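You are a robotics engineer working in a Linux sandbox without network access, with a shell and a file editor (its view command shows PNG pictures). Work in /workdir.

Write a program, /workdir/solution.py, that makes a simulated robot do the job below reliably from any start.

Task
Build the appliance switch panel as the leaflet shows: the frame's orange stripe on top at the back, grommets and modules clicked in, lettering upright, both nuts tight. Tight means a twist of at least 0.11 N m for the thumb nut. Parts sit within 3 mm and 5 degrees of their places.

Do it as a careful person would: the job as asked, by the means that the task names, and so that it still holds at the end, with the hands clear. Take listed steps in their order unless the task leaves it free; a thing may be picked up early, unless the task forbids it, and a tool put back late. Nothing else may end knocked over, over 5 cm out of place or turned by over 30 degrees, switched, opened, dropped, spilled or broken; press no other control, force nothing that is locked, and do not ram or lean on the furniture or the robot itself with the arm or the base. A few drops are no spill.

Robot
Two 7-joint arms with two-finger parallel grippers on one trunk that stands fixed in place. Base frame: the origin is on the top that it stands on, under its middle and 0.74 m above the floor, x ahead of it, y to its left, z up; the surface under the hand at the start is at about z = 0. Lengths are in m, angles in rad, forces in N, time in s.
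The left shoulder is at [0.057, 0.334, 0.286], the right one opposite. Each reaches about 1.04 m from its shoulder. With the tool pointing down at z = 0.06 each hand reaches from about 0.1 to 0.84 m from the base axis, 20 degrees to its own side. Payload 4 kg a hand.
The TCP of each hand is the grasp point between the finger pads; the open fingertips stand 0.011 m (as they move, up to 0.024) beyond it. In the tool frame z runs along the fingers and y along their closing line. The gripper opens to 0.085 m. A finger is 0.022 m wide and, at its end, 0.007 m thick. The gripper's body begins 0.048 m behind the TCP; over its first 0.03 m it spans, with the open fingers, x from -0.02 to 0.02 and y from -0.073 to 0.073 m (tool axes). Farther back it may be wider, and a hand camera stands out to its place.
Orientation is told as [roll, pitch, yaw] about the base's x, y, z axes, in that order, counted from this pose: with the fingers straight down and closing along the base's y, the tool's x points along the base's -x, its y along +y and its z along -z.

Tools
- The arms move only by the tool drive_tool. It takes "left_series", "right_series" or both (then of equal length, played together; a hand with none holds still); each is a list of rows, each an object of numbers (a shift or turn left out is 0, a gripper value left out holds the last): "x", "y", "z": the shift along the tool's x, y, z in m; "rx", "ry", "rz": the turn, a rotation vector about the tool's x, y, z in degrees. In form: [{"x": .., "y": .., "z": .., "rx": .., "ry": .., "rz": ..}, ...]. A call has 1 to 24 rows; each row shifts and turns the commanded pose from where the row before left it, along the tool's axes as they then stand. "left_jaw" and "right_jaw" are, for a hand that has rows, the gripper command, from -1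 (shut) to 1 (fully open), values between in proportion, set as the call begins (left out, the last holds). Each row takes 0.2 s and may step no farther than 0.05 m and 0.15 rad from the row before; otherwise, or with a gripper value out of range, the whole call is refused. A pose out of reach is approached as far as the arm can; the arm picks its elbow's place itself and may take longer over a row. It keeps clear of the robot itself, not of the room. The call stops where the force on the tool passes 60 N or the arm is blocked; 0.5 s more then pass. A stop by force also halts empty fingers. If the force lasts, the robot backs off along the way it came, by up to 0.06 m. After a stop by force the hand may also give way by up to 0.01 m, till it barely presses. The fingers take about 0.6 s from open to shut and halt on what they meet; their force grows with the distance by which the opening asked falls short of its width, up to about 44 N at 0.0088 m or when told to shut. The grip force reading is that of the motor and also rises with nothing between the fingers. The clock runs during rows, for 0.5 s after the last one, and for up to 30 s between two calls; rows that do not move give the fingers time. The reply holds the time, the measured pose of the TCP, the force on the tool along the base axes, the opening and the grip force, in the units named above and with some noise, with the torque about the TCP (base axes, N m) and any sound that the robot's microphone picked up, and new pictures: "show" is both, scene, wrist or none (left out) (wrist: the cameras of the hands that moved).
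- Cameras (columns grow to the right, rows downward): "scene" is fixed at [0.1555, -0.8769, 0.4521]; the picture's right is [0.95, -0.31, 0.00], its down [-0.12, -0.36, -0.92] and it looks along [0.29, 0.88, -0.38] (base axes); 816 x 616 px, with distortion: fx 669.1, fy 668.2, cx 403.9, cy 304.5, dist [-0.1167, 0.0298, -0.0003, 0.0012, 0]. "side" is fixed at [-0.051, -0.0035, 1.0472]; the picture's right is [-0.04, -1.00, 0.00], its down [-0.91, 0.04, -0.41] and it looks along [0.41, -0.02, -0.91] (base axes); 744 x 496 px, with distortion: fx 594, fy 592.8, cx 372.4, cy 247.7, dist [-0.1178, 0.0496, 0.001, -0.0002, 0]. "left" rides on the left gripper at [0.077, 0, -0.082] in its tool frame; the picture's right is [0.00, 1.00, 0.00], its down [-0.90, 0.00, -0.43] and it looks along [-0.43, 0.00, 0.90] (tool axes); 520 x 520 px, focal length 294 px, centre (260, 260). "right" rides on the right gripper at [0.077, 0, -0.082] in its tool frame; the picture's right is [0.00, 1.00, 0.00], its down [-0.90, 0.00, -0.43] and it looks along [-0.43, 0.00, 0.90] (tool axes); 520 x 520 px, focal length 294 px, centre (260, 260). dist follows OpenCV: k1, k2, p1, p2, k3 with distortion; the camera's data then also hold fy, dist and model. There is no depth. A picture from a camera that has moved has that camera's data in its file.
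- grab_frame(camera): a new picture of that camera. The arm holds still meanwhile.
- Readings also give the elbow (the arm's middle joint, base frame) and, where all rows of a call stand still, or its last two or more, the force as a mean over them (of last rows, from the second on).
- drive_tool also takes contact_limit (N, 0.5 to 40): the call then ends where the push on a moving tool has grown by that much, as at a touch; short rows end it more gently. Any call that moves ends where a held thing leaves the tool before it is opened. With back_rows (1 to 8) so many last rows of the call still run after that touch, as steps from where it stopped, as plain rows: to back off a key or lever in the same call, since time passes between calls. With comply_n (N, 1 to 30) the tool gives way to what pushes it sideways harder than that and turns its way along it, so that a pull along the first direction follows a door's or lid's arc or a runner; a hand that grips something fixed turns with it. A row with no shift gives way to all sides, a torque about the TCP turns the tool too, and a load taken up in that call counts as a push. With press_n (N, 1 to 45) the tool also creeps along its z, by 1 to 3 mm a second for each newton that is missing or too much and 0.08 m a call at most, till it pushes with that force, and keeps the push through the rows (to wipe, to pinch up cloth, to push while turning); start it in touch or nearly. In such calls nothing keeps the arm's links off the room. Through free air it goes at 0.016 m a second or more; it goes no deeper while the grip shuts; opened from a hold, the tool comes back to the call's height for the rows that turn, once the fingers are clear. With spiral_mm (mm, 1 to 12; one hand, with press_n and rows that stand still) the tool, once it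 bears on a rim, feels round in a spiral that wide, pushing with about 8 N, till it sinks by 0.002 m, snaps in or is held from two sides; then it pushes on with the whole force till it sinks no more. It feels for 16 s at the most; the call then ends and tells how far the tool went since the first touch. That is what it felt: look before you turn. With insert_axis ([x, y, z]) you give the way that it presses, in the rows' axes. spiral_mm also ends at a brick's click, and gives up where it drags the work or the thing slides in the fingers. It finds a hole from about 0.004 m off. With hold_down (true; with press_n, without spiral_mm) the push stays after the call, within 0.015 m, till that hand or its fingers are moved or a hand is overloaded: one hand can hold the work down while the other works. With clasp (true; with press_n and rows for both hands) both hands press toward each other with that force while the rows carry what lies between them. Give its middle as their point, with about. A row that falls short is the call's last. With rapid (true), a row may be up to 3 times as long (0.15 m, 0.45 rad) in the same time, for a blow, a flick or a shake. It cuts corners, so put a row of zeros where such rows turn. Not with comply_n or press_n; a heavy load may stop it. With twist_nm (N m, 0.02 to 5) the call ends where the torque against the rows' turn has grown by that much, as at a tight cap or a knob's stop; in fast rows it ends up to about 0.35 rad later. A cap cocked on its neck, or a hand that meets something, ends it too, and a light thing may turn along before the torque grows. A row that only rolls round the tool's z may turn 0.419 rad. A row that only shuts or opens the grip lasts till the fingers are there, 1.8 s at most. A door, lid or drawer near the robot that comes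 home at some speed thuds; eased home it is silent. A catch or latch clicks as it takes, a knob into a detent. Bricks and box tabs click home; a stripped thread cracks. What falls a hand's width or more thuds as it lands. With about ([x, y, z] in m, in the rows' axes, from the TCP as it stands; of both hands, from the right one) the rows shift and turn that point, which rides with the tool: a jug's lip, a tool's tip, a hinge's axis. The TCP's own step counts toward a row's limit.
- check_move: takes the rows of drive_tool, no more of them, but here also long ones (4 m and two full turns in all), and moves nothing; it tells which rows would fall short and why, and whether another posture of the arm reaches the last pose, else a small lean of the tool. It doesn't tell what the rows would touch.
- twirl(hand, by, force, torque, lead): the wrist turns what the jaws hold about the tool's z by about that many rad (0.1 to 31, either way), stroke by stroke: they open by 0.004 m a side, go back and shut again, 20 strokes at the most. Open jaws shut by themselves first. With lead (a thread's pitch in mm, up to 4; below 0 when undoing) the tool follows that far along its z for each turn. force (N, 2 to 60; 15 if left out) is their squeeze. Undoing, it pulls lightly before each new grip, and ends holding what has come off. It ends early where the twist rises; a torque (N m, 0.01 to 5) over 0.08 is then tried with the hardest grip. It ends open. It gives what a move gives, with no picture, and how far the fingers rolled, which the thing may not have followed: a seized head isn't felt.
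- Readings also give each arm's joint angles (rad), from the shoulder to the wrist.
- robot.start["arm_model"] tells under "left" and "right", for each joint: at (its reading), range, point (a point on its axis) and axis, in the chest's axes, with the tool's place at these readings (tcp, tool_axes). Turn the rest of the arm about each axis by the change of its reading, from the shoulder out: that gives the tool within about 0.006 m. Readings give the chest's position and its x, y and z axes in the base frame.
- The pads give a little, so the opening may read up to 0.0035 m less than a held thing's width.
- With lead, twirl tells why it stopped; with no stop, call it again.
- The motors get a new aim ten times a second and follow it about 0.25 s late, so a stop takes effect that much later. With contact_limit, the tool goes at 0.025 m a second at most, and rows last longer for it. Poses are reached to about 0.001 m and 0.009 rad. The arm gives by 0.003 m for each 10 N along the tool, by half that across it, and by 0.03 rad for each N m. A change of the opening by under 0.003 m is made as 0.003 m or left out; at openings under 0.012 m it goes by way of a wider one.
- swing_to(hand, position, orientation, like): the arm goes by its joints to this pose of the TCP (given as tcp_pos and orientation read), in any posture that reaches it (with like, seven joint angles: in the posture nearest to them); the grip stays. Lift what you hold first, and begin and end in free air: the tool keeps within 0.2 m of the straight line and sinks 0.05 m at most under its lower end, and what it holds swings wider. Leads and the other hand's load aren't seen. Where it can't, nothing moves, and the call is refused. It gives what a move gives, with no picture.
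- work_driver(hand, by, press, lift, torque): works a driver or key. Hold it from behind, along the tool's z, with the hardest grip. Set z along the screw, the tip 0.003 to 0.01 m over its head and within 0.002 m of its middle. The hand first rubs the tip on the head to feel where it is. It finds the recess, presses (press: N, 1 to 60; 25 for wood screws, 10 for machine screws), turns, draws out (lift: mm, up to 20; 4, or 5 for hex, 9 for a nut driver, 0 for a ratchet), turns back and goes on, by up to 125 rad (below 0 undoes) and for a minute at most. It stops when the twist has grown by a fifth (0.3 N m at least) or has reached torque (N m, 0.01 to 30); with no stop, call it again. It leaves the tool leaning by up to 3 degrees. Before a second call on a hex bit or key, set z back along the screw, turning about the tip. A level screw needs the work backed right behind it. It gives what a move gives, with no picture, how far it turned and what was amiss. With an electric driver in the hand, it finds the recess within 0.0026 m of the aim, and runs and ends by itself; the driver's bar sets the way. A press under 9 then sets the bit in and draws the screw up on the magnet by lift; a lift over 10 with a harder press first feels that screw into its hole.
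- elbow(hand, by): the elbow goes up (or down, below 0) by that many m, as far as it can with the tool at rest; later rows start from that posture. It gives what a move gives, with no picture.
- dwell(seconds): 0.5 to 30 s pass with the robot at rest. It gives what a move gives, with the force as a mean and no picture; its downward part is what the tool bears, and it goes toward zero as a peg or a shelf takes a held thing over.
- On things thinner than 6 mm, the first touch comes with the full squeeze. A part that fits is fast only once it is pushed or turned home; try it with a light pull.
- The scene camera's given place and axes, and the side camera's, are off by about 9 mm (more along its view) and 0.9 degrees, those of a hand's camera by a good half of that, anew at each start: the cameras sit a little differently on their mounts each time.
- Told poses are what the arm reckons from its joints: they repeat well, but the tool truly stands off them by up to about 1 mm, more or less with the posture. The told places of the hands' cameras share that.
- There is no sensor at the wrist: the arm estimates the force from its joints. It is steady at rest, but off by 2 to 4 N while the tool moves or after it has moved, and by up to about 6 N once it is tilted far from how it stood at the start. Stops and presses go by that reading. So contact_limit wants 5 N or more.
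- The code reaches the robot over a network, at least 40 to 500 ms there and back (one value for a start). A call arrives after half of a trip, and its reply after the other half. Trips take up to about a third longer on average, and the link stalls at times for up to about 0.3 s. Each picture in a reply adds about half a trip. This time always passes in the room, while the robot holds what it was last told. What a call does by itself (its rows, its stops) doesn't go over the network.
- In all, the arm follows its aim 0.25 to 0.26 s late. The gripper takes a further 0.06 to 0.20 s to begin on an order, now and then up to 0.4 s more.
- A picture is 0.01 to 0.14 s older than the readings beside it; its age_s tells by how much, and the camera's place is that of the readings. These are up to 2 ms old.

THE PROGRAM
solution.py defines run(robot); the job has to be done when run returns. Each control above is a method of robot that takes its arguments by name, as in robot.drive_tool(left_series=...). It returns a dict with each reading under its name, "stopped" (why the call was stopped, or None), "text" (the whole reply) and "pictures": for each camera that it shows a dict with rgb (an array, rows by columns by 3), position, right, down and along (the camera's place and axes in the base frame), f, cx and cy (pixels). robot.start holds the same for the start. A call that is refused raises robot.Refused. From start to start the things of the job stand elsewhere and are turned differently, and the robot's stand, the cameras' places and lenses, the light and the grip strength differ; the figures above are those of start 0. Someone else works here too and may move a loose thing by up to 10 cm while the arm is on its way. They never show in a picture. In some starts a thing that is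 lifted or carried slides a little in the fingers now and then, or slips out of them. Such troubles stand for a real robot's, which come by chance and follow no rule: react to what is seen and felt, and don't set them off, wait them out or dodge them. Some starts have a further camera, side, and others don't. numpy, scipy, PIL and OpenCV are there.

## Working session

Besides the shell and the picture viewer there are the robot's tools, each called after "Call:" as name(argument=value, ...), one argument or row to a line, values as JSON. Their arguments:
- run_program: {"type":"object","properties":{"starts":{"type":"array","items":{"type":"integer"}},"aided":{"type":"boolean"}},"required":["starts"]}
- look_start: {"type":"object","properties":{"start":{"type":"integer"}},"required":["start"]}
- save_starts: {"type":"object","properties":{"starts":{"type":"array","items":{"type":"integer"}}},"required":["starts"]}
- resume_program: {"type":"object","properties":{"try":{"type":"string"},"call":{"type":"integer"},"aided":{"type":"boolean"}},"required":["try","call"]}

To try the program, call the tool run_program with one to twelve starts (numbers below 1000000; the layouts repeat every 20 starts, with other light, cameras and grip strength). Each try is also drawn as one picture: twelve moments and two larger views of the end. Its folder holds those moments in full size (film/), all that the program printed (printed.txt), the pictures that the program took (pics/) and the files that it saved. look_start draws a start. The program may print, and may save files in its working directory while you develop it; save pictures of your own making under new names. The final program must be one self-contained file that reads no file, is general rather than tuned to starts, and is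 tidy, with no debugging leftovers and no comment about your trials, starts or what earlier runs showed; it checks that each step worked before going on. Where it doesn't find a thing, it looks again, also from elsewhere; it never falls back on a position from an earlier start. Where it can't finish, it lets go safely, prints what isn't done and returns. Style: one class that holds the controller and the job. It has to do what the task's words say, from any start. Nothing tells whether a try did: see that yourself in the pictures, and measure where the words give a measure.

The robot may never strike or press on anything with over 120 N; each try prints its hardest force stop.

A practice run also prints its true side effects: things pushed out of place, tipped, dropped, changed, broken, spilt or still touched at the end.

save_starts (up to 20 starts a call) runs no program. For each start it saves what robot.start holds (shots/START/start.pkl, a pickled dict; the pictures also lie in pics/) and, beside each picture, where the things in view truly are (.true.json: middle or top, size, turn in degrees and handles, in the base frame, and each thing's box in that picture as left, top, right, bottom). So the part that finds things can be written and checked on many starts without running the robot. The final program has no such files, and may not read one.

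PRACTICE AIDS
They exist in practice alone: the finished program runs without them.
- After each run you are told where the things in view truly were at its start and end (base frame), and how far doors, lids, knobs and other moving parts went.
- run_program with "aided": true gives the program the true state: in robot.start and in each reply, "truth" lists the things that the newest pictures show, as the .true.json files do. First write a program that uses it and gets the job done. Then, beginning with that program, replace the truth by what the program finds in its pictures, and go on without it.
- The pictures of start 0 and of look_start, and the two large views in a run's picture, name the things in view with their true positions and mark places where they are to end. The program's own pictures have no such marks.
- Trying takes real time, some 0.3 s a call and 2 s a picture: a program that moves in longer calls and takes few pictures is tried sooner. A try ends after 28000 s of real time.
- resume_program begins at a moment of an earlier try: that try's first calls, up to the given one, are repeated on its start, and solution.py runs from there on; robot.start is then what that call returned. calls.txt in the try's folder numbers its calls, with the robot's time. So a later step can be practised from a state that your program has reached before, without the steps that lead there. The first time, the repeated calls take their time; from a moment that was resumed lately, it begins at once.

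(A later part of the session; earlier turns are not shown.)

Call:
run_program(
  starts=[9,2,4,5,6,8],
)

```text
start 9: the program ran to its end; ended at 315 s after 365 calls; force stops 1, the hardest at 67 N; side effects: none; picture: runs/016_start9/film.png
truly, at the start (base frame, m): grid frame middle [0.446, -0.294, 0.018], turned -51.0 degrees; brown fuse carrier middle [0.339, 0.104, 0.016], turned -170.0 degrees; red fuse carrier middle [-0.075, 0.093, 0.016], turned -101.0 degrees; brown fuse carrier middle [0.214, 0.035, 0.016], turned 3.0 degrees; red fuse carrier middle [0.208, 0.315, 0.016], turned -23.0 degrees; brass cover plate middle [0.562, -0.138, 0.017], turned -45.0 degrees; cable grommet middle [0.375, -0.188, 0.009], turned 167.0 degrees; cable grommet middle [0.324, -0.225, 0.009], turned -57.0 degrees; blue rocker module middle [0.265, 0.238, 0.012], turned -147.0 degrees; fuse module middle [0.102, 0.041, 0.012], turned -57.0 degrees; yellow rocker module middle [0.012, 0.195, 0.02], turned -37.0 degrees; fuse module middle [0.13, 0.114, 0.018], turned -44.0 degrees; green rocker module middle [0.283, 0.137, 0.012], turned -104.0 degrees; fuse module middle [0.097, 0.165, 0.012], turned 126.0 degrees; black rocker module middle [0.149, 0.199, 0.02], turned -35.0 degrees; fuse module middle [0.033, 0.111, 0.012], turned 95.0 degrees
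truly, at the end (base frame, m): grid frame middle [0.446, -0.294, 0.018], turned -51.0 degrees; brown fuse carrier middle [0.339, 0.104, 0.016], turned -170.0 degrees; red fuse carrier middle [-0.075, 0.093, 0.016], turned -101.0 degrees; brown fuse carrier middle [0.214, 0.035, 0.016], turned 3.0 degrees; red fuse carrier middle [0.208, 0.315, 0.016], turned -23.0 degrees; brass cover plate middle [0.562, -0.138, 0.017], turned -45.0 degrees; cable grommet middle [0.268, -0.035, 0.024], turned 123.0 degrees; cable grommet middle [0.244, -0.248, 0.009], turned -75.0 degrees; blue rocker module middle [0.265, 0.238, 0.012], turned -147.0 degrees; fuse module middle [0.102, 0.041, 0.012], turned -57.0 degrees; yellow rocker module middle [0.012, 0.195, 0.02], turned -37.0 degrees; fuse module middle [0.13, 0.114, 0.018], turned -44.0 degrees; green rocker module middle [0.283, 0.137, 0.012], turned -104.0 degrees; fuse module middle [0.097, 0.165, 0.012], turned 126.0 degrees; black rocker module middle [0.149, 0.199, 0.02], turned -35.0 degrees; fuse module middle [0.033, 0.111, 0.012], turned 95.0 degrees
fitted 1

start 2: the program ran to its end; ended at 1169 s after 1018 calls; force stops 10, the hardest at 98 N; side effects: none; picture: runs/016_start2/film.png
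truly, at the start (base frame, m): grid frame middle [0.225, -0.238, 0.018], turned -85.0 degrees; brown fuse carrier middle [0.376, 0.099, 0.016], turned 35.0 degrees; red fuse carrier middle [0.189, 0.51, 0.016], turned -94.0 degrees; brown fuse carrier middle [0.139, 0.288, 0.016], turned 55.0 degrees; red fuse carrier middle [0.465, 0.23, 0.016], turned -32.0 degrees; brass cover plate middle [0.401, -0.193, 0.017], turned -93.0 degrees; cable grommet middle [0.168, -0.099, 0.009], turned 15.0 degrees; cable grommet middle [0.245, -0.13, 0.009], turned 24.0 degrees; blue rocker module middle [0.442, 0.143, 0.012], turned 87.0 degrees; fuse module middle [0.327, 0.195, 0.012], turned 19.0 degrees; yellow rocker module middle [0.448, 0.426, 0.012], turned 67.0 degrees; fuse module middle [0.247, 0.283, 0.012], turned 10.0 degrees; green rocker module middle [0.401, 0.209, 0.012], turned 9.0 degrees; fuse module middle [0.324, 0.317, 0.012], turned 147.0 degrees; black rocker module middle [0.412, 0.315, 0.012], turned 17.0 degrees; fuse module middle [0.349, 0.413, 0.012], turned 53.0 degrees
truly, at the end (base frame, m): grid frame middle [0.225, -0.238, 0.018], turned -85.0 degrees; brown fuse carrier middle [0.376, 0.099, 0.016], turned 35.0 degrees; red fuse carrier middle [0.189, 0.51, 0.016], turned -94.0 degrees; brown fuse carrier middle [0.139, 0.288, 0.016], turned 55.0 degrees; red fuse carrier middle [0.465, 0.23, 0.016], turned -32.0 degrees; brass cover plate middle [0.401, -0.193, 0.017], turned -93.0 degrees; cable grommet middle [0.265, 0.086, 0.024], turned 104.0 degrees; cable grommet middle [0.079, 0.126, 0.009], turned -80.0 degrees; blue rocker module middle [0.442, 0.143, 0.012], turned 87.0 degrees; fuse module middle [0.327, 0.195, 0.012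], turned 19.0 degrees; yellow rocker module middle [0.448, 0.426, 0.012], turned 67.0 degrees; fuse module middle [0.247, 0.283, 0.012], turned 10.0 degrees; green rocker module middle [0.401, 0.209, 0.012], turned 9.0 degrees; fuse module middle [0.324, 0.317, 0.012], turned 147.0 degrees; black rocker module middle [0.412, 0.315, 0.012], turned 17.0 degrees; fuse module middle [0.349, 0.413, 0.012], turned 53.0 degrees
fitted 1

start 4: the program ran to its end; ended at 569 s after 645 calls; force stops 3, the hardest at 66 N; side effects: grid grommet2 is still touched; picture: runs/016_start4/film.png
truly, at the start (base frame, m): grid frame middle [0.287, -0.204, 0.018], turned -92.0 degrees; brown fuse carrier middle [0.218, -0.043, 0.016], turned -138.0 degrees; red fuse carrier middle [0.477, 0.311, 0.016], turned -117.0 degrees; brown fuse carrier middle [0.215, 0.212, 0.016], turned 106.0 degrees; red fuse carrier middle [0.26, 0.186, 0.016], turned -176.0 degrees; brass cover plate middle [0.492, -0.192, 0.017], turned -89.0 degrees; cable grommet middle [0.167, 0.007, 0.009], turned 87.0 degrees; cable grommet middle [0.521, -0.049, 0.009], turned -178.0 degrees; blue rocker module middle [0.507, 0.253, 0.02], turned -68.0 degrees; fuse module middle [0.399, 0.221, 0.018], turned -88.0 degrees; yellow rocker module middle [0.43, 0.461, 0.012], turned -93.0 degrees; fuse module middle [0.369, 0.278, 0.018], turned -100.0 degrees; green rocker module middle [0.472, 0.185, 0.012], turned 23.0 degrees; fuse module middle [0.451, 0.37, 0.012], turned 87.0 degrees; black rocker module middle [0.545, 0.34, 0.02], turned -107.0 degrees; fuse module middle [0.351, 0.399, 0.012], turned -1.0 degrees
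truly, at the end (base frame, m): grid frame middle [0.287, -0.204, 0.018], turned -92.0 degrees; brown fuse carrier middle [0.218, -0.043, 0.016], turned -138.0 degrees; red fuse carrier middle [0.477, 0.311, 0.016], turned -117.0 degrees; brown fuse carrier middle [0.215, 0.212, 0.016], turned 106.0 degrees; red fuse carrier middle [0.26, 0.186, 0.016], turned -176.0 degrees; brass cover plate middle [0.492, -0.192, 0.017], turned -89.0 degrees; cable grommet middle [0.167, 0.007, 0.009], turned 87.0 degrees; cable grommet middle [0.226, -0.053, 0.172], turned -137.0 degrees; blue rocker module middle [0.507, 0.253, 0.02], turned -68.0 degrees; fuse module middle [0.399, 0.221, 0.018], turned -88.0 degrees; yellow rocker module middle [0.43, 0.461, 0.012], turned -93.0 degrees; fuse module middle [0.369, 0.278, 0.018], turned -100.0 degrees; green rocker module middle [0.472, 0.185, 0.012], turned 23.0 degrees; fuse module middle [0.451, 0.37, 0.012], turned 87.0 degrees; black rocker module middle [0.545, 0.34, 0.02], turned -107.0 degrees; fuse module middle [0.351, 0.399, 0.012], turned -1.0 degrees
fitted 0

start 5: the program ran to its end; ended at 540 s after 531 calls; force stops 5, the hardest at 75 N; side effects: none; picture: runs/016_start5/film.png
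truly, at the start (base frame, m): grid frame middle [0.207, -0.269, 0.016], turned -91.0 degrees; brown fuse carrier middle [0.434, 0.404, 0.016], turned 53.0 degrees; red fuse carrier middle [0.126, -0.086, 0.016], turned 44.0 degrees; brown fuse carrier middle [0.103, 0.066, 0.016], turned 79.0 degrees; red fuse carrier middle [0.111, -0.041, 0.016], turned -46.0 degrees; brass cover plate middle [0.386, -0.232, 0.015], turned -89.0 degrees; cable grommet middle [0.062, -0.059, 0.009], turned 179.0 degrees; cable grommet middle [0.259, -0.161, 0.009], turned 32.0 degrees; blue rocker module middle [0.435, 0.102, 0.02], turned -115.0 degrees; fuse module middle [0.2, 0.125, 0.012], turned 12.0 degrees; yellow rocker module middle [0.394, 0.325, 0.012], turned -167.0 degrees; fuse module middle [0.34, 0.131, 0.018], turned -56.0 degrees; green rocker module middle [0.402, 0.041, 0.012], turned -81.0 degrees; fuse module middle [0.328, 0.219, 0.012], turned 82.0 degrees; black rocker module middle [0.418, 0.175, 0.012], turned -133.0 degrees; fuse module middle [0.297, 0.292, 0.012], turned 131.0 degrees
truly, at the end (base frame, m): grid frame middle [0.207, -0.269, 0.016], turned -91.0 degrees; brown fuse carrier middle [0.434, 0.404, 0.016], turned 53.0 degrees; red fuse carrier middle [0.126, -0.086, 0.016], turned 44.0 degrees; brown fuse carrier middle [0.103, 0.066, 0.016], turned 79.0 degrees; red fuse carrier middle [0.111, -0.041, 0.016], turned -46.0 degrees; brass cover plate middle [0.386, -0.232, 0.015], turned -89.0 degrees; cable grommet middle [0.062, -0.059, 0.009], turned 179.0 degrees; cable grommet middle [0.265, -0.014, 0.024], turned 34.0 degrees; blue rocker module middle [0.435, 0.102, 0.02], turned -115.0 degrees; fuse module middle [0.2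, 0.125, 0.012], turned 12.0 degrees; yellow rocker module middle [0.394, 0.325, 0.012], turned -167.0 degrees; fuse module middle [0.34, 0.131, 0.018], turned -56.0 degrees; green rocker module middle [0.402, 0.041, 0.012], turned -81.0 degrees; fuse module middle [0.328, 0.219, 0.012], turned 82.0 degrees; black rocker module middle [0.418, 0.175, 0.012], turned -133.0 degrees; fuse module middle [0.297, 0.292, 0.012], turned 131.0 degrees
fitted 1

start 6: the program ran to its end; ended at 206 s after 357 calls; force stops 2, the hardest at 72 N; side effects: grid grommet2 is still touched; picture: runs/016_start6/film.png
truly, at the start (base frame, m): grid frame middle [0.312, -0.333, 0.018], turned -84.0 degrees; brown fuse carrier middle [0.439, 0.363, 0.016], turned 84.0 degrees; red fuse carrier middle [0.524, 0.233, 0.016], turned -65.0 degrees; brown fuse carrier middle [0.504, -0.144, 0.016], turned -37.0 degrees; red fuse carrier middle [0.21, 0.293, 0.016], turned -144.0 degrees; brass cover plate middle [0.498, -0.297, 0.017], turned -88.0 degrees; cable grommet middle [0.226, -0.186, 0.009], turned -58.0 degrees; cable grommet middle [0.376, -0.185, 0.009], turned -126.0 degrees; blue rocker module middle [0.525, 0.174, 0.012], turned -163.0 degrees; fuse module middle [0.283, 0.088, 0.012], turned 88.0 degrees; yellow rocker module middle [0.342, 0.282, 0.02], turned -95.0 degrees; fuse module middle [0.331, 0.151, 0.012], turned 169.0 degrees; green rocker module middle [0.426, 0.167, 0.012], turned -80.0 degrees; fuse module middle [0.347, 0.212, 0.018], turned -69.0 degrees; black rocker module middle [0.443, 0.256, 0.02], turned -85.0 degrees; fuse module middle [0.349, 0.364, 0.012], turned 11.0 degrees
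truly, at the end (base frame, m): grid frame middle [0.312, -0.333, 0.018], turned -84.0 degrees; brown fuse carrier middle [0.439, 0.363, 0.016], turned 84.0 degrees; red fuse carrier middle [0.524, 0.233, 0.016], turned -65.0 degrees; brown fuse carrier middle [0.504, -0.144, 0.016], turned -37.0 degrees; red fuse carrier middle [0.21, 0.293, 0.016], turned -144.0 degrees; brass cover plate middle [0.498, -0.297, 0.017], turned -88.0 degrees; cable grommet middle [0.226, -0.186, 0.009], turned -58.0 degrees; cable grommet middle [0.231, -0.09, 0.122], turned -67.0 degrees; blue rocker module middle [0.525, 0.174, 0.012], turned -163.0 degrees; fuse module middle [0.283, 0.088, 0.012], turned 88.0 degrees; yellow rocker module middle [0.342, 0.282, 0.02], turned -95.0 degrees; fuse module middle [0.331, 0.151, 0.012], turned 169.0 degrees; green rocker module middle [0.426, 0.167, 0.012], turned -80.0 degrees; fuse module middle [0.347, 0.212, 0.018], turned -69.0 degrees; black rocker module middle [0.443, 0.256, 0.02], turned -85.0 degrees; fuse module middle [0.349, 0.364, 0.012], turned 11.0 degrees
fitted 0

start 8: the program ran to its end; ended at 391 s after 419 calls; force stops 0; side effects: grid frame is still touched; picture: runs/016_start8/film.png
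truly, at the start (base frame, m): grid frame middle [0.32, -0.175, 0.018], turned -90.0 degrees; brown fuse carrier middle [0.226, 0.003, 0.016], turned -16.0 degrees; red fuse carrier middle [0.447, 0.268, 0.016], turned -87.0 degrees; brown fuse carrier middle [0.19, 0.127, 0.016], turned 115.0 degrees; red fuse carrier middle [0.166, 0.206, 0.016], turned -139.0 degrees; brass cover plate middle [0.491, -0.153, 0.017], turned -85.0 degrees; cable grommet middle [0.271, -0.034, 0.009], turned 171.0 degrees; cable grommet middle [0.318, -0.061, 0.009], turned -161.0 degrees; blue rocker module middle [0.455, 0.32, 0.012], turned -120.0 degrees; fuse module middle [0.282, 0.259, 0.012], turned -114.0 degrees; yellow rocker module middle [0.584, 0.447, 0.012], turned 61.0 degrees; fuse module middle [0.342, 0.321, 0.018], turned -71.0 degrees; green rocker module middle [0.506, 0.237, 0.02], turned -58.0 degrees; fuse module middle [0.359, 0.375, 0.018], turned -87.0 degrees; black rocker module middle [0.543, 0.316, 0.02], turned -99.0 degrees; fuse module middle [0.514, 0.487, 0.012], turned 160.0 degrees
truly, at the end (base frame, m): grid frame middle [0.182, 0.164, 0.121], turned 82.0 degrees; brown fuse carrier middle [0.226, 0.003, 0.016], turned -16.0 degrees; red fuse carrier middle [0.447, 0.268, 0.016], turned -87.0 degrees; brown fuse carrier middle [0.19, 0.127, 0.016], turned 115.0 degrees; red fuse carrier middle [0.166, 0.206, 0.016], turned -139.0 degrees; brass cover plate middle [0.491, -0.153, 0.017], turned -85.0 degrees; cable grommet middle [0.365, 0.084, 0.024], turned -102.0 degrees; cable grommet middle [0.365, 0.136, 0.024], turned 109.0 degrees; blue rocker module middle [0.455, 0.32, 0.012], turned -120.0 degrees; fuse module middle [0.282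, 0.259, 0.012], turned -114.0 degrees; yellow rocker module middle [0.584, 0.447, 0.012], turned 61.0 degrees; fuse module middle [0.342, 0.321, 0.018], turned -71.0 degrees; green rocker module middle [0.506, 0.237, 0.02], turned -58.0 degrees; fuse module middle [0.359, 0.375, 0.018], turned -87.0 degrees; black rocker module middle [0.543, 0.316, 0.02], turned -99.0 degrees; fuse module middle [0.514, 0.487, 0.012], turned 160.0 degrees
fitted 2
```

```bash
cd /workdir; for s in 6 8; do echo "== $s"; cut -c1-200 runs/016_start$s/dbg.txt | head -70; done
```

```text
== 6
   0   no route left [100.1 540.  615.7] [ 0.  0. -1.] [ 2.2 -0.6  1.3  1.7  0.5  1.6  2.2]
  22   no route right [ 100.1 -540.   615.7] [ 0.  0. -1.] [ 1.   0.4  0.6  1.8 -0.5  1.1 -1.2]
  22   no route left [411.9 -45.2 257.6] [-0.2  0.  -1. ] [ 2.2 -0.6  1.3  1.7  0.5  1.6  2.2]
  22   untwist left False [ 2.2 -0.6  1.3  1.7  0.5  1.6  2.2]
  30   elbow left [ 2.2 -0.6  1.2  1.8  0.5  1.6  2.2] [ 1.6 -0.1  1.2  1.8  0.1  1.4  2.9]
  30   check cross left hand would fall short: row 13 (row 13: the arm would meet the other arm; short by 0.023 m and 0.105 rad; no clear posture reaches the last pose f
  31   elbow left [ 1.6 -0.1  1.2  1.8  0.1  1.4  2.9] [ 1.6 -0.1  1.2  1.8  0.1  1.4  2.9]
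  33   elbow left [ 1.6 -0.1  1.2  1.9  0.1  1.3  2.8] [ 1.6 -0.1  1.2  1.9  0.1  1.3  2.8]
  36   elbow left [ 0.8  0.1  0.5  2.4 -0.1  0.7  3.1] [ 0.8  0.1  0.5  2.4 -0.1  0.7  3.1]
  36   check cross left hand would fall short: row 8 (row 8: the arm would meet the other arm; short by 0.022 m and 0.035 rad; no clear posture reaches the last pose fro
  36   check cross left hand would fall short: row 9 (row 9: the arm would meet the other arm; short by 0.022 m and 0.035 rad; no clear posture reaches the last pose fro
  36   check cross left hand would fall short: row 10 (row 10: the arm would meet the other arm; short by 0.021 m and 0.035 rad; no clear posture reaches the last pose f
  36   check cross left hand would fall short: row 16 (row 16: the arm would meet the other arm; short by 0.023 m and 0.087 rad; no clear posture reaches the last pose f
  36   check cross left hand would fall short: row 14 (row 14: the arm would meet the other arm; short by 0.024 m and 0.105 rad; no clear posture reaches the last pose f
  36   no route left [410.8 -25.2 257.6] [-0.2 -0.1 -1. ] [ 0.8  0.1  0.5  2.4 -0.1  0.7  3.1]
  36   untwist left False [ 0.8  0.1  0.5  2.4 -0.1  0.7  3.1]
  36   check cross left hand would fall short: row 8 (row 8: the arm would meet the other arm; short by 0.006 m and 0.017 rad; no clear posture reaches the last pose fro
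  36   check cross left hand would fall short: row 9 (row 9: the arm would meet the other arm; short by 0.006 m and 0.017 rad; no clear posture reaches the last pose fro
  36   check cross left hand would fall short: row 19 (row 19: the arm would meet the other arm; short by 0.01 m and 0.052 rad; no clear posture reaches the last pose fr
  36   check cross left hand would fall short: row 15 (row 15: the arm would meet the other arm; short by 0.012 m and 0.07 rad; no clear posture reaches the last pose fr
  36   no route left [402.   -7.3 257.6] [-0.2 -0.1 -1. ] [ 0.8  0.1  0.5  2.4 -0.1  0.7  3.1]
  36   untwist left False [ 0.8  0.1  0.5  2.4 -0.1  0.7  3.1]
  36   check cross left hand would fall short: row 9 (row 9: the arm would meet the other arm; short by 0.005 m and 0.017 rad; another posture of the arm reaches the las
  36   check cross left hand would fall short: row 10 (row 10: the arm would meet the other arm; short by 0.005 m and 0.017 rad; another posture of the arm reaches the l
  36   check cross left hand would fall short: row 21 (row 21: the arm would meet the other arm; short by 0.009 m and 0.07 rad; another posture of the arm reaches the la
  36   check cross left hand would fall short: row 16 (row 16: the arm would meet the other arm; short by 0.01 m and 0.07 rad; another posture of the arm reaches the las
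  36   no route left [343.1 -60.2 193.1] [ 0.2  0.2 -1. ] [ 0.8  0.1  0.5  2.4 -0.1  0.7  3.1]
  36   untwist left False [ 0.8  0.1  0.5  2.4 -0.1  0.7  3.1]
  36   check cross left hand would fall short: row 11, 12 (row 11: the arm would meet the other arm; short by 0.027 m and 0.122 rad; no clear posture reaches the last po
  36   check cross left hand would fall short: row 12, 13 (row 12: the arm would meet the other arm; short by 0.027 m and 0.122 rad; no clear posture reaches the last po
  36   check cross left hand would fall short: row 11, 12 (row 11: the arm would meet the other arm; short by 0.017 m and 0.14 rad; no clear posture reaches the last pos
  36   check cross left hand would fall short: row 17, 18 (row 17: the arm would meet the other arm; short by 0.025 m and 0.175 rad; no clear posture reaches the last po
  36   no route left [353.3 -65.8 193.1] [ 0.1  0.2 -1. ] [ 0.8  0.1  0.5  2.4 -0.1  0.7  3.1]
  36   untwist left False [ 0.8  0.1  0.5  2.4 -0.1  0.7  3.1]
  36   check cross left hand would fall short: row 12, 13, 14 (row 12: the arm would meet the other arm; short by 0.015 m and 0.087 rad; no clear posture reaches the las
  36   check cross left hand would fall short: row 13, 14, 15 (row 13: the arm would meet the other arm; short by 0.015 m and 0.087 rad; no clear posture reaches the las
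  36   check cross left hand would fall short: row 12, 13 (row 12: the arm would meet the other arm; short by 0.028 m and 0.262 rad; no clear posture reaches the last po
  36   check cross left hand would fall short: row 17, 18, 19 (row 17: the arm would meet the other arm; short by 0.022 m and 0.175 rad; no clear posture reaches the las
  36   no route left [364.9 -67.1 193.1] [-0.   0.2 -1. ] [ 0.8  0.1  0.5  2.4 -0.1  0.7  3.1]
  36   untwist left False [ 0.8  0.1  0.5  2.4 -0.1  0.7  3.1]
  48   elbow left [ 1.6  0.5  1.1  2.  -0.8  0.9  0.5] [ 1.2  0.4  0.6  2.  -0.5  0.7  0.2]
  48   check cross left hand would fall short: row 4 (row 4: the arm would meet the other arm; short by 0.009 m and 0.14 rad; no clear posture reaches the last pose from
  48   check cross left hand would fall short: row 5 (row 5: the arm would meet the other arm; short by 0.008 m and 0.105 rad; no clear posture reaches the last pose fro
  48   check cross left hand would fall short: row 7, 8 (row 7: the arm would meet the other arm; short by 0.004 m and 0.017 rad; no clear posture reaches the last pose 
  48   check cross left hand would fall short: row 12 (row 12: the arm would meet the other arm; short by 0.021 m and 0.052 rad; no clear posture reaches the last pose f
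  53   elbow left [ 0.9  0.5  0.8  1.8 -0.4  1.   0.1] [ 0.6  0.5  0.4  1.8 -0.2  0.9 -0.2]
  53   check cross left hand would fall short: row 6 (row 6: the arm would meet the other arm; short by 0.009 m and 0.0 rad; no clear posture reaches the last pose from 
  53   check cross left hand would fall short: row 7 (row 7: the arm would meet the other arm; short by 0.01 m and 0.0 rad; no clear posture reaches the last pose from h
  53   check cross left hand would fall short: row 8 (row 8: the arm would meet the other arm; short by 0.009 m and 0.0 rad; no clear posture reaches the last pose from 
  53   check cross left hand would fall short: row 12 (row 12: the arm would meet the other arm; short by 0.005 m and 0.035 rad; no clear posture reaches the last pose f
  53   check cross left hand would fall short: row 12 (row 12: the arm would meet the other arm; short by 0.005 m and 0.0 rad; no clear posture reaches the last pose fro
  53   check cross left hand would fall short: row 14 (row 14: the arm would meet the other arm; short by 0.004 m and 0.0 rad; no clear posture reaches the last pose fro
  53   check cross left hand would fall short: row 19 (row 19: the arm would meet the other arm; short by 0.005 m and 0.017 rad; no clear posture reaches the last pose f
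  53   check cross left hand would fall short: row 22 (row 22: the arm would meet the other arm; short by 0.004 m and 0.017 rad; no clear posture reaches the last pose f
  53   check cross left hand would fall short: row 20 (row 20: the arm would meet the other arm; short by 0.007 m and 0.017 rad; no clear posture reaches the last pose f
  53   no route left [341.9 -34.  166. ] [ 0.  0. -1.] [ 0.6  0.5  0.4  1.8 -0.2  0.9 -0.2]
  53   untwist left False [ 0.6  0.5  0.4  1.8 -0.2  0.9 -0.2]
  53   check cross left hand would fall short: row 7 (row 7: the arm would meet the other arm; short by 0.024 m and 0.017 rad; no clear posture reaches the last pose fro
  53   check cross left hand would fall short: row 8 (row 8: the arm would meet the other arm; short by 0.021 m and 0.017 rad; no clear posture reaches the last pose fro
  53   check cross left hand would fall short: row 15 (row 15: the arm would meet the other arm; short by 0.011 m and 0.122 rad; no clear posture reaches the last pose f
  53   check cross left hand would fall short: row 12 (row 12: the arm would meet the other arm; short by 0.012 m and 0.017 rad; no clear posture reaches the last pose f
  53   check cross left hand would fall short: row 15 (row 15: the arm would meet the other arm; short by 0.01 m and 0.035 rad; no clear posture reaches the last pose fr
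  53   check cross left hand would fall short: row 19 (row 19: the arm would meet the other arm; short by 0.013 m and 0.017 rad; no clear posture reaches the last pose f
  53   check cross left hand would fall short: row 13 (row 13: the arm would meet the other arm; short by 0.01 m and 0.052 rad; no clear posture reaches the last pose fr
  53   check cross left hand would fall short: row 20 (row 20: the arm would meet the other arm; short by 0.016 m and 0.017 rad; no clear posture reaches the last pose f
  53   no route left [341.9 -42.1 166. ] [ 0.  0. -1.] [ 0.6  0.5  0.4  1.8 -0.2  0.9 -0.2]
  53   untwist left False [ 0.6  0.5  0.4  1.8 -0.2  0.9 -0.2]
  53   check cross left hand would fall short: row 7 (row 7: the arm would meet the other arm; short by 0.037 m and 0.087 rad; no clear posture reaches the last pose fro
  53   check cross left hand would fall short: row 8 (row 8: the arm would meet the other arm; short by 0.035 m and 0.087 rad; no clear posture reaches the last pose fro
  53   check cross left hand would fall short: row 17, 18 (row 17: the arm would meet the other arm; short by 0.009 m and 0.14 rad; no clear posture reaches the last pos
== 8
   0   no route left [ 99.9 539.9 615.8] [ 0.  0. -1.] [ 0.   0.4  0.7  1.5 -0.3  1.3 -2.4]
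  19   elbow right [ 1.4  0.7  0.8  1.5 -0.5  1.2 -0.3] [ 1.1  0.6  0.3  1.5 -0.2  1.1 -0.6]
  23   no route right [ 100.1 -540.1  615.8] [ 0.  0. -1.] [ 1.   0.6  0.4  1.4 -0.5  1.2 -1.3]
  23   check cross left hand would fall short: row 14, 15, 16 (row 14: the arm would meet the other arm; short by 0.009 m and 0.14 rad; no clear posture reaches the last
  23   check cross left hand would fall short: row 19, 20, 21, 22 (row 19: the arm would meet the other arm; short by 0.004 m and 0.175 rad; no clear posture reaches the
  23   check cross left hand would fall short: row 23, 24 (row 23: the arm would meet the other arm; short by 0.006 m and 0.105 rad; no clear posture reaches the last po
  23   check cross left hand would fall short: row 14, 15, 16, 17 (row 14: the arm would meet the other arm; short by 0.013 m and 0.297 rad; no clear posture reaches the
  23   check cross left hand would fall short: row 15, 16, 17, 18 (row 15: the arm would meet the other arm; short by 0.005 m and 0.087 rad; no clear posture reaches the
  23   check cross left hand would fall short: row 14, 15, 16, 17 (row 14: the arm would meet the other arm; short by 0.021 m and 0.367 rad; no clear posture reaches the
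  23   check cross left hand would fall short: row 12, 13, 14, 15, 16, 17, 18, 19, 20 (row 12: the arm would meet the other arm; short by 0.007 m and 0.14 rad; no clear 
  31   elbow left [ 0.   0.1  0.9  2.2 -0.1  0.8 -2.6] [ 0.   0.1  0.9  2.2 -0.1  0.8 -2.6]
  31   check cross left hand would fall short: row 16 (row 16: the arm would meet the other arm; short by 0.025 m and 0.332 rad; no clear posture reaches the last pose f
  32   elbow left [ 0.   0.1  0.9  2.2 -0.1  0.8 -2.6] [ 0.   0.1  0.9  2.2 -0.1  0.8 -2.6]
  32   check cross left hand would fall short: row 16, 17, 18 (row 16: the arm would meet the other arm; short by 0.021 m and 0.314 rad; no clear posture reaches the las
  32   check cross left hand would fall short: row 15, 16, 17, 18 (row 15: the arm would meet the other arm; short by 0.004 m and 0.07 rad; no clear posture reaches the 
  32   check cross left hand would fall short: row 15, 16, 17, 18 (row 15: the arm would meet the other arm; short by 0.014 m and 0.332 rad; no clear posture reaches the
  32   check cross left hand would fall short: row 20, 21, 22 (row 20: the arm would meet the other arm; short by 0.006 m and 0.227 rad; no clear posture reaches the las
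  32   check cross left hand would fall short: row 16 (row 16: the arm would meet the other arm; short by 0.021 m and 0.332 rad; no clear posture reaches the last pose f
  36   elbow left [-0.1  0.1  1.   2.4 -0.1  0.7 -2.6] [-0.1  0.1  1.   2.4 -0.1  0.7 -2.6]
  46   elbow left [ 0.4  0.3  0.1  1.7 -0.1  1.3  1.7] [ 0.4  0.3  0.1  1.7 -0.1  1.3  1.7]
  46   check cross left hand would fall short: row 1, 2, 3, 4, 5, 6, 7, 8, 9 (row 1: the arm would meet the other arm; short by 0.006 m and 0.052 rad; no clear posture r
  46   check cross left hand would fall short: row 2, 3, 4, 5, 6, 7, 8, 9, 10 (row 2: the arm would meet the other arm; short by 0.006 m and 0.087 rad; no clear posture 
  46   check cross left hand would fall short: row 10, 11, 12, 13 (row 10: the arm would meet the other arm; short by 0.016 m and 0.14 rad; no clear posture reaches the 
  46   check cross left hand would fall short: row 13, 14 (row 13: the arm would meet the other arm; short by 0.026 m and 0.14 rad; no clear posture reaches the last pos
  46   check cross left hand would fall short: row 3, 4, 5, 6, 7 (row 3: the arm would meet the other arm; short by 0.021 m and 0.052 rad; no clear posture reaches the l
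  46   check cross left hand would fall short: row 12, 13, 14 (row 12: the arm would meet the other arm; short by 0.017 m and 0.035 rad; no clear posture reaches the las
  46   check cross left hand would fall short: row 11, 12 (row 11: the arm would meet the other arm; short by 0.026 m and 0.14 rad; no clear posture reaches the last pos
  46   check cross left hand would fall short: row 11, 12 (row 11: the arm would meet the other arm; short by 0.039 m and 0.192 rad; no clear posture reaches the last po
  46   check cross left hand would fall short: row 19, 20, 21 (row 19: the arm would meet the other arm; short by 0.01 m and 0.0 rad; no clear posture reaches the last p
  46   no route left [420.8 106.3 258.2] [-0.2 -0.  -1. ] [ 0.4  0.3  0.1  1.7 -0.1  1.3  1.7]
  46   untwist left False [ 0.4  0.3  0.1  1.7 -0.1  1.3  1.7]
  46   check cross left hand would fall short: row 2, 3, 4, 5, 6, 7 (row 2: the arm would meet the other arm; short by 0.007 m and 0.087 rad; no clear posture reaches th
  46   check cross left hand would fall short: row 9, 10, 11 (row 9: the arm would meet the other arm; short by 0.006 m and 0.035 rad; no clear posture reaches the last 
  46   check cross left hand would fall short: row 11, 12 (row 11: the arm would meet the other arm; short by 0.009 m and 0.035 rad; no clear posture reaches the last po
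  46   check cross left hand would fall short: row 3, 4, 5, 6, 7 (row 3: the arm would meet the other arm; short by 0.021 m and 0.052 rad; no clear posture reaches the l
  46   check cross left hand would fall short: row 13 (row 13: the arm would meet the other arm; short by 0.033 m and 0.035 rad; no clear posture reaches the last pose f
  46   check cross left hand would fall short: row 19, 20 (row 19: the arm would meet the other arm; short by 0.01 m and 0.052 rad; no clear posture reaches the last pos
  46   check cross left hand would fall short: row 19, 20 (row 19: the arm would meet the other arm; short by 0.014 m and 0.052 rad; no clear posture reaches the last po
  46   check cross left hand would fall short: row 20, 21 (row 20: the arm would meet the other arm; short by 0.004 m and 0.0 rad; no clear posture reaches the last pose
  46   no route left [414.7 125.1 258.2] [-0.2 -0.1 -1. ] [ 0.4  0.3  0.1  1.7 -0.1  1.3  1.7]
  46   untwist left False [ 0.4  0.3  0.1  1.7 -0.1  1.3  1.7]
  46   check cross left hand would fall short: row 2, 3, 4 (row 2: the arm would meet the other arm; short by 0.011 m and 0.087 rad; no clear posture reaches the last po
  46   check cross left hand would fall short: row 7, 8 (row 7: the arm would meet the other arm; short by 0.009 m and 0.035 rad; no clear posture reaches the last pose 
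  46   check cross left hand would fall short: row 10 (row 10: the arm would meet the other arm; short by 0.025 m and 0.052 rad; no clear posture reaches the last pose f
  46   check cross left hand would fall short: row 13 (row 13: the arm would meet the other arm; short by 0.025 m and 0.035 rad; no clear posture reaches the last pose f
  46   check cross left hand would fall short: row 3, 4, 5, 6, 7 (row 3: the arm would meet the other arm; short by 0.021 m and 0.052 rad; no clear posture reaches the l
  46   check cross left hand would fall short: row 17 (row 17: the arm would meet the other arm; short by 0.02 m and 0.07 rad; no clear posture reaches the last pose fro
  46   check cross left hand would fall short: row 17 (row 17: the arm would meet the other arm; short by 0.02 m and 0.07 rad; no clear posture reaches the last pose fro
  46   check cross left hand would fall short: row 20 (row 20: the arm would meet the other arm; short by 0.021 m and 0.052 rad; no clear posture reaches the last pose f
  46   no route left [401.8 140.  258.2] [-0.1 -0.2 -1. ] [ 0.4  0.3  0.1  1.7 -0.1  1.3  1.7]
  46   untwist left False [ 0.4  0.3  0.1  1.7 -0.1  1.3  1.7]
  46   check cross left hand would fall short: row 2, 3, 4, 5 (row 2: the arm would meet the other arm; short by 0.026 m and 0.087 rad; no clear posture reaches the last
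  46   check cross left hand would fall short: row 6, 7, 8 (row 6: the arm would meet the other arm; short by 0.037 m and 0.07 rad; no clear posture reaches the last pos
  46   check cross left hand would fall short: row 10 (row 10: the arm would meet the other arm; short by 0.025 m and 0.035 rad; no clear posture reaches the last pose f
  46   check cross left hand would fall short: row 3, 4, 5, 6, 7 (row 3: the arm would meet the other arm; short by 0.021 m and 0.052 rad; no clear posture reaches the l
  46   check cross left hand would fall short: row 12 (row 12: the arm would meet the other arm; short by 0.01 m and 0.035 rad; no clear posture reaches the last pose fr
  46   check cross left hand would fall short: row 16 (row 16: the arm would meet the other arm; short by 0.03 m and 0.07 rad; no clear posture reaches the last pose fro
  46   check cross left hand would fall short: row 18 (row 18: the arm would meet the other arm; short by 0.02 m and 0.052 rad; no clear posture reaches the last pose fr
  46   check cross left hand would fall short: row 19, 20, 21 (row 19: the arm would meet the other arm; short by 0.018 m and 0.07 rad; no clear posture reaches the last
  46   no route left [357.7  73.9 193.4] [ 0.1  0.2 -1. ] [ 0.4  0.3  0.1  1.7 -0.1  1.3  1.7]
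  46   untwist left False [ 0.4  0.3  0.1  1.7 -0.1  1.3  1.7]
  46   check cross left hand would fall short: row 2, 3, 4, 5 (row 2: the arm would meet the other arm; short by 0.007 m and 0.035 rad; no clear posture reaches the last
  46   check cross left hand would fall short: row 5, 6, 7, 8 (row 5: the arm would meet the other arm; short by 0.008 m and 0.017 rad; no clear posture reaches the last
  46   check cross left hand would fall short: row 9, 10 (row 9: the arm would meet the other arm; short by 0.017 m and 0.035 rad; no clear posture reaches the last pose
  46   check cross left hand would fall short: row 3, 4, 5, 6, 7, 8, 9, 10, 11, 12, 13, 14, 15 (row 3: the arm would meet the other arm; short by 0.021 m and 0.052 rad; 
  46   check cross left hand would fall short: row 14, 15 (row 14: the arm would meet the other arm; short by 0.024 m and 0.105 rad; no clear posture reaches the last po
  46   check cross left hand would fall short: row 16, 17 (row 16: the arm would meet the other arm; short by 0.037 m and 0.052 rad; no clear posture reaches the last po
  46   check cross left hand would fall short: row 16, 17, 18 (row 16: the arm would meet the other arm; short by 0.03 m and 0.035 rad; no clear posture reaches the last
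  46   check cross left hand would fall short: row 11, 12, 13 (row 11: the arm would meet the other arm; short by 0.036 m and 0.157 rad; no clear posture reaches the las
  46   no route left [369.2  70.6 193.4] [ 0.   0.2 -1. ] [ 0.4  0.3  0.1  1.7 -0.1  1.3  1.7]
```

```bash
cd /workdir; for s in 9 2 4 5 6 8; do echo "== $s"; grep -v "check \|no route\|untwist.*False\|elbow" runs/016_start$s/dbg.txt | cut -c1-170 | head -32; done
```

```text
== 9
  82   stop in cross stopped in row 4 (right hand): the arm was blocked (hand on the other arm); the commanded pose is now the meas
 202 SURVEY 20 pics, panel [285.9 -52.6   0.4] [286.6 -53.7  -0.5] missing {} real 333
 202 PLAN grommet grommet@[ 376 -188]^1.0 right direct cost 0.6 lean 0
 214   picked gap 25.5 moved 1.5 #20
 218   inhand [-0.9 -0.3 -0. ] [0.  0.1 0. ] e0.77 #21
 218   seat [ 0.  -0.1  0.1] [ 0. -0. -0.]
 224   lower rise 1.6 [-0.3  0.2]  stopped in row 1 (right hand):
 226   press {} rise 0.1 [-0.4  0.3] snap None
 230   SEATED [-0.4  0.  -1.6] [ 0.1 -0.2  0. ] #22
 230 PLAN grommet grommet@[ 325 -225]^1.0 left direct cost 0.7 lean 0
Trying again, since the left hand found no way to the grommet.
 240 PLAN grommet grommet@[ 325 -225]^1.0 left direct cost 0.0 lean 0
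Trying again, since the left hand found no way to the grommet.
 240 PLAN grommet grommet@[ 325 -225]^1.0 left direct cost 0.0 lean 0
Trying again, since the left hand found no way to the grommet.
 240 PLAN grommet grommet@[ 325 -225]^1.0 left direct cost 0.0 lean 0
Trying again, since the left hand found no way to the grommet.
 240 PLAN grommet grommet@[ 325 -225]^1.0 left direct cost 0.0 lean 0
Trying again, since the left hand found no way to the grommet.
 240 PLAN grommet grommet@[ 325 -225]^1.0 left direct cost 0.0 lean 0
Trying again, since the left hand found no way to the grommet.
 240 PLAN grommet grommet@[ 325 -225]^1.0 left direct cost 0.0 lean 0
Trying again, since the left hand found no way to the grommet.
 259 PLAN grommet grommet@[ 325 -225]^1.0 left direct cost 0.0 lean 0
Trying again, since the left hand found no way to the grommet.
 259 PLAN grommet grommet@[ 325 -225]^1.0 left direct cost 0.0 lean 0
Trying again, since the left hand found no way to the grommet.
 259 PLAN grommet grommet@[ 325 -225]^1.0 left direct cost 0.0 lean 0
Trying again, since the left hand found no way to the grommet.
 259 PLAN grommet grommet@[ 325 -225]^1.0 left direct cost 0.6 lean 0
Trying again, since the left hand found no way to the grommet.
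 259 PLAN grommet grommet@[ 325 -225]^1.0 right direct cost 2.1 lean 0
== 2
  57   stop in cross stopped in row 9 (right hand): the arm was blocked (hand on the other arm); the commanded pose is now the meas
  66   stop in cross stopped in row 4 (right hand): the force on the tool passed its limit at 90 N (the readings are from after the
 104   stop in cross stopped in row 5 (right hand): the force on the tool passed its limit at 98 N (the readings are from after the
 114 SURVEY 10 pics, panel [264.5  59.9  -0.1] [264.7  59.9  -0. ] missing {} real 163
 114 PLAN grommet grommet@[ 166 -100]^1.0 left direct cost 0.6 lean 0
 132   picked gap 25.6 moved 1.3 #10
 143   inhand [-0.3  0.4 -0.1] [ 0.  -0.2  0. ] e0.59 #11
 143   seat [-0.1 -0.2 -0. ] [ 0.  0. -0.]
 153   lower rise 1.3 [ 0.4 -0.3]  stopped in row 1 (left hand): 
 155   press {} rise -0.0 [ 0.4 -0.4] snap None
 160   SEATED [-1.1  0.1 -2. ] [ 0.  -0.4 -0. ] #12
 160 PLAN grommet grommet@[ 245 -130]^1.0 left direct cost 0.1 lean 0
 175   picked gap 26.0 moved 0.1 #13
Trying again, since the grommet cannot be fitted in this grip.
 207   inhand [1.6 0.7 2.4] [-0.2 16.1  0. ] e0.78 #14
 224   let go
 224   set down red carrier@[189 511]^1.0
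 273   stop in cross stopped in row 6 (right hand): the arm was blocked (hand on the other arm); the commanded pose is now the meas
 276   stop in cross stopped in row 6 (right hand): the force on the tool passed its limit at 62 N (the readings are from after the
 278   stop in cross stopped in row 5 (right hand): the force on the tool passed its limit at 62 N (the readings are from after the
 285   stop in cross stopped in row 9 (right hand): the arm was blocked; the commanded pose is now the measured one
 298   stop in cross stopped in row 9 (right hand): the force on the tool passed its limit at 86 N (the readings are from after the
 300   stop in cross stopped in row 6 (left hand): the force on the tool passed its limit at 71 N (the readings are from after the 
 332   recovered grommet [  80.  -120.    32.8] 0 ['grommet@[  80 -122]^1.0']
 332 PLAN grommet grommet@[  80 -122]^1.0 right STAGE cost 8.1 lean 20
 346   picked gap 26.0 moved 0.5 #21
 406   stop in cross stopped in row 16 (right hand): the held thing left the tool; the commanded pose is now the measured one
Trying again, since the grommet slipped out of the fingers.
 412   recovered grommet [123.8  -4.9 104.1] 0 ['grommet@[154   2]^1.0']
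 412 PLAN grommet grommet@[154   2]^1.0 right direct cost 2.0 lean 0
 427   picked gap 25.6 moved 0.8 #23
 432   inhand [ 0.1 -0.1  0. ] [-0.1  0.2 -0. ] e0.69 #24
== 4
 144   stop in cross stopped in row 3 (left hand): the arm was blocked (hand on the other arm); the commanded pose is now the measu
 325 SURVEY 20 pics, panel [364.3  59.6   0.1] [366.1  59.8   0. ] missing {} real 419
 325 PLAN grommet grommet@[521 -49]^1.0 right direct cost 0.0 lean 1
 341   picked gap 25.7 moved 1.1 #20
 346   inhand [2.4 0.  3.8] [ 0.  12.8  0. ] e0.80 #21
Trying again, since the grommet cannot be fitted in this grip.
 383   stop in let_go stopped in row 1 (right hand): the force on the tool changed by as much as was asked; the commanded pose now l
 386   let go
 386   set down frame@[ 286 -203]^1.0
 440   recovered grommet [115.   90.   30.9] 0 ['grommet@[168   6]^1.0', 'grommet@[114  91]^1.0']
 440 PLAN grommet grommet@[114  91]^1.0 right direct cost 0.0 lean 0
 458   picked gap 25.7 moved 0.8 #28
 462   stop in cross stopped in row 9 (left hand): the arm was blocked (hand on the other arm); the commanded pose is now the measu
 472   inhand [-4.3 -0.2 -1.4] [-0.  24.8 -0. ] e0.82 #29
Trying again, since the grommet cannot be fitted in this grip.
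 480   stop in cross stopped in row 4 (left hand): the force on the tool passed its limit at 61 N (the readings are from after the 
 487   stop in cross stopped in row 5 (right hand): the force on the tool passed its limit at 66 N (the readings are from after the
 504   stop in cross stopped in row 6 (left hand): the force on the tool passed its limit at 64 N (the readings are from after the 
 536   stop in cross stopped in row 7 (right hand): the arm was blocked (hand on the other arm); the commanded pose is now the meas
Stopped, since no place was found to set the grommet down. Not fitted: grommet, grommet, frame, blue rocker, yellow rocker, green rocker, black rocker, fuse module, fuse 
 536 END fitted 0 pics 30 real 726 cpu 115
== 5
   9   stop in cross stopped in row 5 (left hand): the force on the tool passed its limit at 65 N (the readings are from after the 
  12   stop in cross stopped in row 6 (left hand): the arm was blocked (hand on the other arm); the commanded pose is now the measu
  84   stop in cross stopped in row 11 (left hand): the force on the tool passed its limit at 75 N (the readings are from after the
  92   stop in cross stopped in row 2 (left hand): the force on the tool passed its limit at 64 N (the readings are from after the 
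 104   stop in cross stopped in row 5 (right hand): the force on the tool passed its limit at 67 N (the readings are from after the
 109   stop in cross stopped in row 20 (right hand): the force on the tool passed its limit at 60 N (the readings are from after th
 149   stop in cross stopped in row 5 (right hand): the arm was blocked (hand on the other arm); the commanded pose is now the meas
 196   stop in cross stopped in row 4 (right hand): the arm was blocked; the commanded pose is now the measured one
 370 SURVEY 28 pics, panel [265.8 -39.4  -0.5] [266.1 -39.7  -0.1] missing {'frame': 1, 'grommet': 1} real 530
 370 PLAN grommet grommet@[ 261 -160]^1.0 left direct cost 0.8 lean 0
 388   picked gap 25.5 moved 0.3 #28
 391   inhand [ 0.4 -0.1  0.1] [ 0.1 -0.2 -0. ] e0.91 #29
 391   seat [0.1 0.1 0. ] [-0.  0. -0.]
 400   lower rise 1.0 [0.2 0.2]  stopped in row 1 (left hand): 
 402   press {} rise -0.3 [-0.3  0.3] snap None
 406   SEATED [ 0.5  0.3 -0.9] [-0.1 -0.3  0. ] #30
 450 PLAN grommet grommet@[ 64 -60]^1.0 left STAGE cost 8.8 lean 20
Trying again, since the left hand found no way to the grommet.
 450 PLAN grommet grommet@[ 64 -60]^1.0 left STAGE cost 8.8 lean 20
Trying again, since the left hand found no way to the grommet.
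 450 PLAN grommet grommet@[ 64 -60]^1.0 left STAGE cost 8.9 lean 20
Trying again, since the left hand found no way to the grommet.
 459 PLAN grommet grommet@[ 64 -60]^1.0 left STAGE cost 9.2 lean 20
Trying again, since the left hand found no way to the grommet.
 459 PLAN grommet grommet@[ 64 -60]^1.0 left STAGE cost 9.2 lean 20
Trying again, since the left hand found no way to the grommet.
 459 PLAN grommet grommet@[ 64 -60]^1.0 right STAGE cost 10.3 lean 20
Trying again, since the right hand found no way to the grommet.
 459 PLAN grommet grommet@[ 64 -60]^1.0 right STAGE cost 10.3 lean 20
Trying again, since the right hand found no way to the grommet.
 459 PLAN grommet grommet@[ 64 -60]^1.0 left STAGE cost 10.7 lean 20
Trying again, since the left hand found no way to the grommet.
== 6
  59   stop in cross stopped in row 3 (left hand): the arm was blocked (hand on the other arm); the commanded pose is now the measu
  87   stop in cross stopped in row 8 (left hand): the force on the tool passed its limit at 63 N (the readings are from after the 
 168 SURVEY 20 pics, panel [365.4 -40.7  -0.2] [365.6 -40.   -0.2] missing {} real 309
 168 PLAN grommet grommet@[ 376 -185]^1.0 right direct cost 0.5 lean 0
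 181   picked gap 26.1 moved 0.5 #20
 185   inhand [1.7 0.4 4.1] [-0.1 13.9  0. ] e0.71 #21
Trying again, since the grommet cannot be fitted in this grip.
 195   stop in cross stopped in row 9 (left hand): the force on the tool passed its limit at 72 N (the readings are from after the 
Stopped, since no place was found to set the grommet down. Not fitted: grommet, grommet, frame, blue rocker, yellow rocker, green rocker, black rocker, fuse module, fuse 
 195 END fitted 0 pics 22 real 409 cpu 102
== 8
  68   stop in cross stopped in row 3 (left hand): the arm was blocked (hand on the other arm); the commanded pose is now the measu
  93   stop in cross stopped in row 11 (right hand): the arm was blocked (hand on the other arm); the commanded pose is now the mea
 212 SURVEY 19 pics, panel [364.5 110.8   0.8] [364.5 109.7   0.3] missing {} real 369
 212 PLAN grommet grommet@[318 -63]^1.0 right direct cost 0.2 lean 0
 226   picked gap 26.0 moved 1.8 #19
 233   inhand [-1.3  0.   0.3] [-0.   0.4  0. ] e0.69 #20
 233   seat [-0.3 -0.   0. ] [-0.  -0.  -0.1]
 241   lower rise 0.5 [-0.   1.2]  None
 243   press {} rise -2.2 [0.2 1.7] snap None
 247   SEATED [-0.8 -0.  -1.2] [0.1 0.2 0. ] #21
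 247 PLAN grommet grommet@[270 -34]^1.0 right direct cost 0.3 lean 0
 259   picked gap 25.5 moved 0.9 #22
 264   inhand [-0.9  0.2  0.3] [0.  0.5 0. ] e0.78 #23
 264   seat [-0.1  0.1  0. ] [0. 0. 0.]
 273   lower rise 3.4 [-0.2 -0.2]  stopped in row 1 (right hand):
 274   press {} rise -1.4 [ 0.5 -0.3] snap None
 278   SEATED [-0.8  0.  -1.4] [-0.1  0.3 -0. ] #24
 278 PLAN frame frame@[ 319 -177]^1.0 left direct cost 0.7 lean 1
Trying again, since the left hand found no way to the frame.
 288 PLAN frame frame@[ 319 -177]^1.0 left direct cost 0.0 lean 1
 302   picked gap 55.2 moved 2.6 #25
Trying again, since the frame cannot be fitted in this grip.
 313   inhand [-0.1  0.1 -0.5] [-0.5 -0.4 -0.2] e0.56 #26
 322   set down frame@[ 150 -155]^1.0
 322 PLAN frame frame@[ 150 -155]^1.0 left direct cost 0.0 lean 0
 333   picked gap 55.2 moved 1.9 #27
Trying again, since the frame cannot be fitted in this grip.
 357   inhand [0.1 1.  0.5] [ 0.4  0.1 -0. ] e0.63 #28
 364   set down frame@[360 510]^1.0
 364 PLAN frame frame@[360 510]^1.0 left direct cost 0.3 lean 0
 379   picked gap 55.2 moved 1.7 #29
Trying again, since the frame cannot be fitted in this grip.
```

```bash
cd /workdir; grep -n "def park" -A22 /tmp/src_014/5_motion.py | head -60; cat /tmp/kin.py | head -60
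```

```text
202:    def park(self, hand):
203-        if hand not in self.parked:
204-            side = np.sign(self.shoulder[hand][1])
205-            self.cross(hand, pose(self.shoulder[hand] * (1, 1, 0) + (170, 250 * side, 300), hand_axes(0)))
206-            self.parked.add(hand)
207-
208-    def obstacles(self, but=None):
209-        return np.vstack([self.fixtures] + [self.room_of(part) for part in self.parts + self.fitted if part is not but])
210-
211-    @staticmethod
212-    def room_of(part):
213-        return boxes(part.where, SHAPES[part.kind].span)
214-
215-    def load(self, tool):
216-        """The room that the held part takes with the hand in a pose."""
217-        return boxes(tool @ inverse(self.held.grip), SHAPES[self.held.kind].pieces) if self.held else boxes(tool, [])
218-
219-    def check_load(self, hand):
220-        if self.held and self.gap(hand) < self.held.width - 6:
221-            kind, self.held = self.held.kind, None
222-            self.last_seen = [self.tool(hand)[:3, 3] * (1, 1, 0)]
223-            raise Setback(f'the {kind} slipped out of the fingers')
exec(open('/workdir/tools/dev.py').read())
class Arm:
    def __init__(s,start,hand):
        a=start['arm_model'][hand]; C=np.array(start['chest axes']).T; p=np.array(start['chest position'])
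        s.at=np.array(a['at']); s.rng=np.array(a['range']); s.pts=1000*(np.array(a['point'])@C.T+p); s.ax=np.array(a['axis'])@C.T
        s.ax/=np.linalg.norm(s.ax,axis=1)[:,None]
        s.tool=pose(1000*(C@a['tcp']+p),Rotation.from_matrix(C@np.array(a['tool_axes']).T).as_matrix())
    def fk(s,q):
        T=np.eye(4);P=[];A=[]
        for k in range(7):
            P.append(moved(T,s.pts[k]));A.append(T[:3,:3]@s.ax[k])
            R=turn(s.ax[k]*(q[k]-s.at[k])); T=T@pose(s.pts[k]-R@s.pts[k],R)
        return T@s.tool,np.array(P),np.array(A)
    def jac(s,q):
        T,P,A=s.fk(q); return T,np.vstack([np.cross(A,T[:3,3]-P).T/1000,A.T]),P
def tool(r,h): return pose(1000*np.array(r[h+'_tcp_pos']),Rotation.from_euler('xyz',r[h+'_orientation']).as_matrix()@np.diag([-1,1,-1]))
def moves(run):
    D=pickle.load(open(f'/workdir/runs/{run}/log.pkl','rb')); last=D['start']; arms={h:Arm(last,h) for h in HANDS}; out=[]
    for name,tag,k,r in D['calls']:
        if name=='check_move': continue
        h=k.get('hand') or ('left' if 'left_series' in k else 'right')
        out.append((name,tag,h,arms[h],k,last,r)); last=r
    return D,out
def swivel(P):
    S,E,W=P[1],P[3],P[5]; a=unit(W-S); up=unit(Z-a*a[2]); side=np.cross(up,a); return np.arctan2((E-S)@side,(E-S)@up)
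def rowposes(T,rows):
    out=[]
    for r in rows:
        T=T@pose(1000*np.array([r.get(a,0) for a in 'xyz']),turn(np.radians([r.get(a,0) for a in ('rx','ry','rz')]))); out.append(T)
    return out
```

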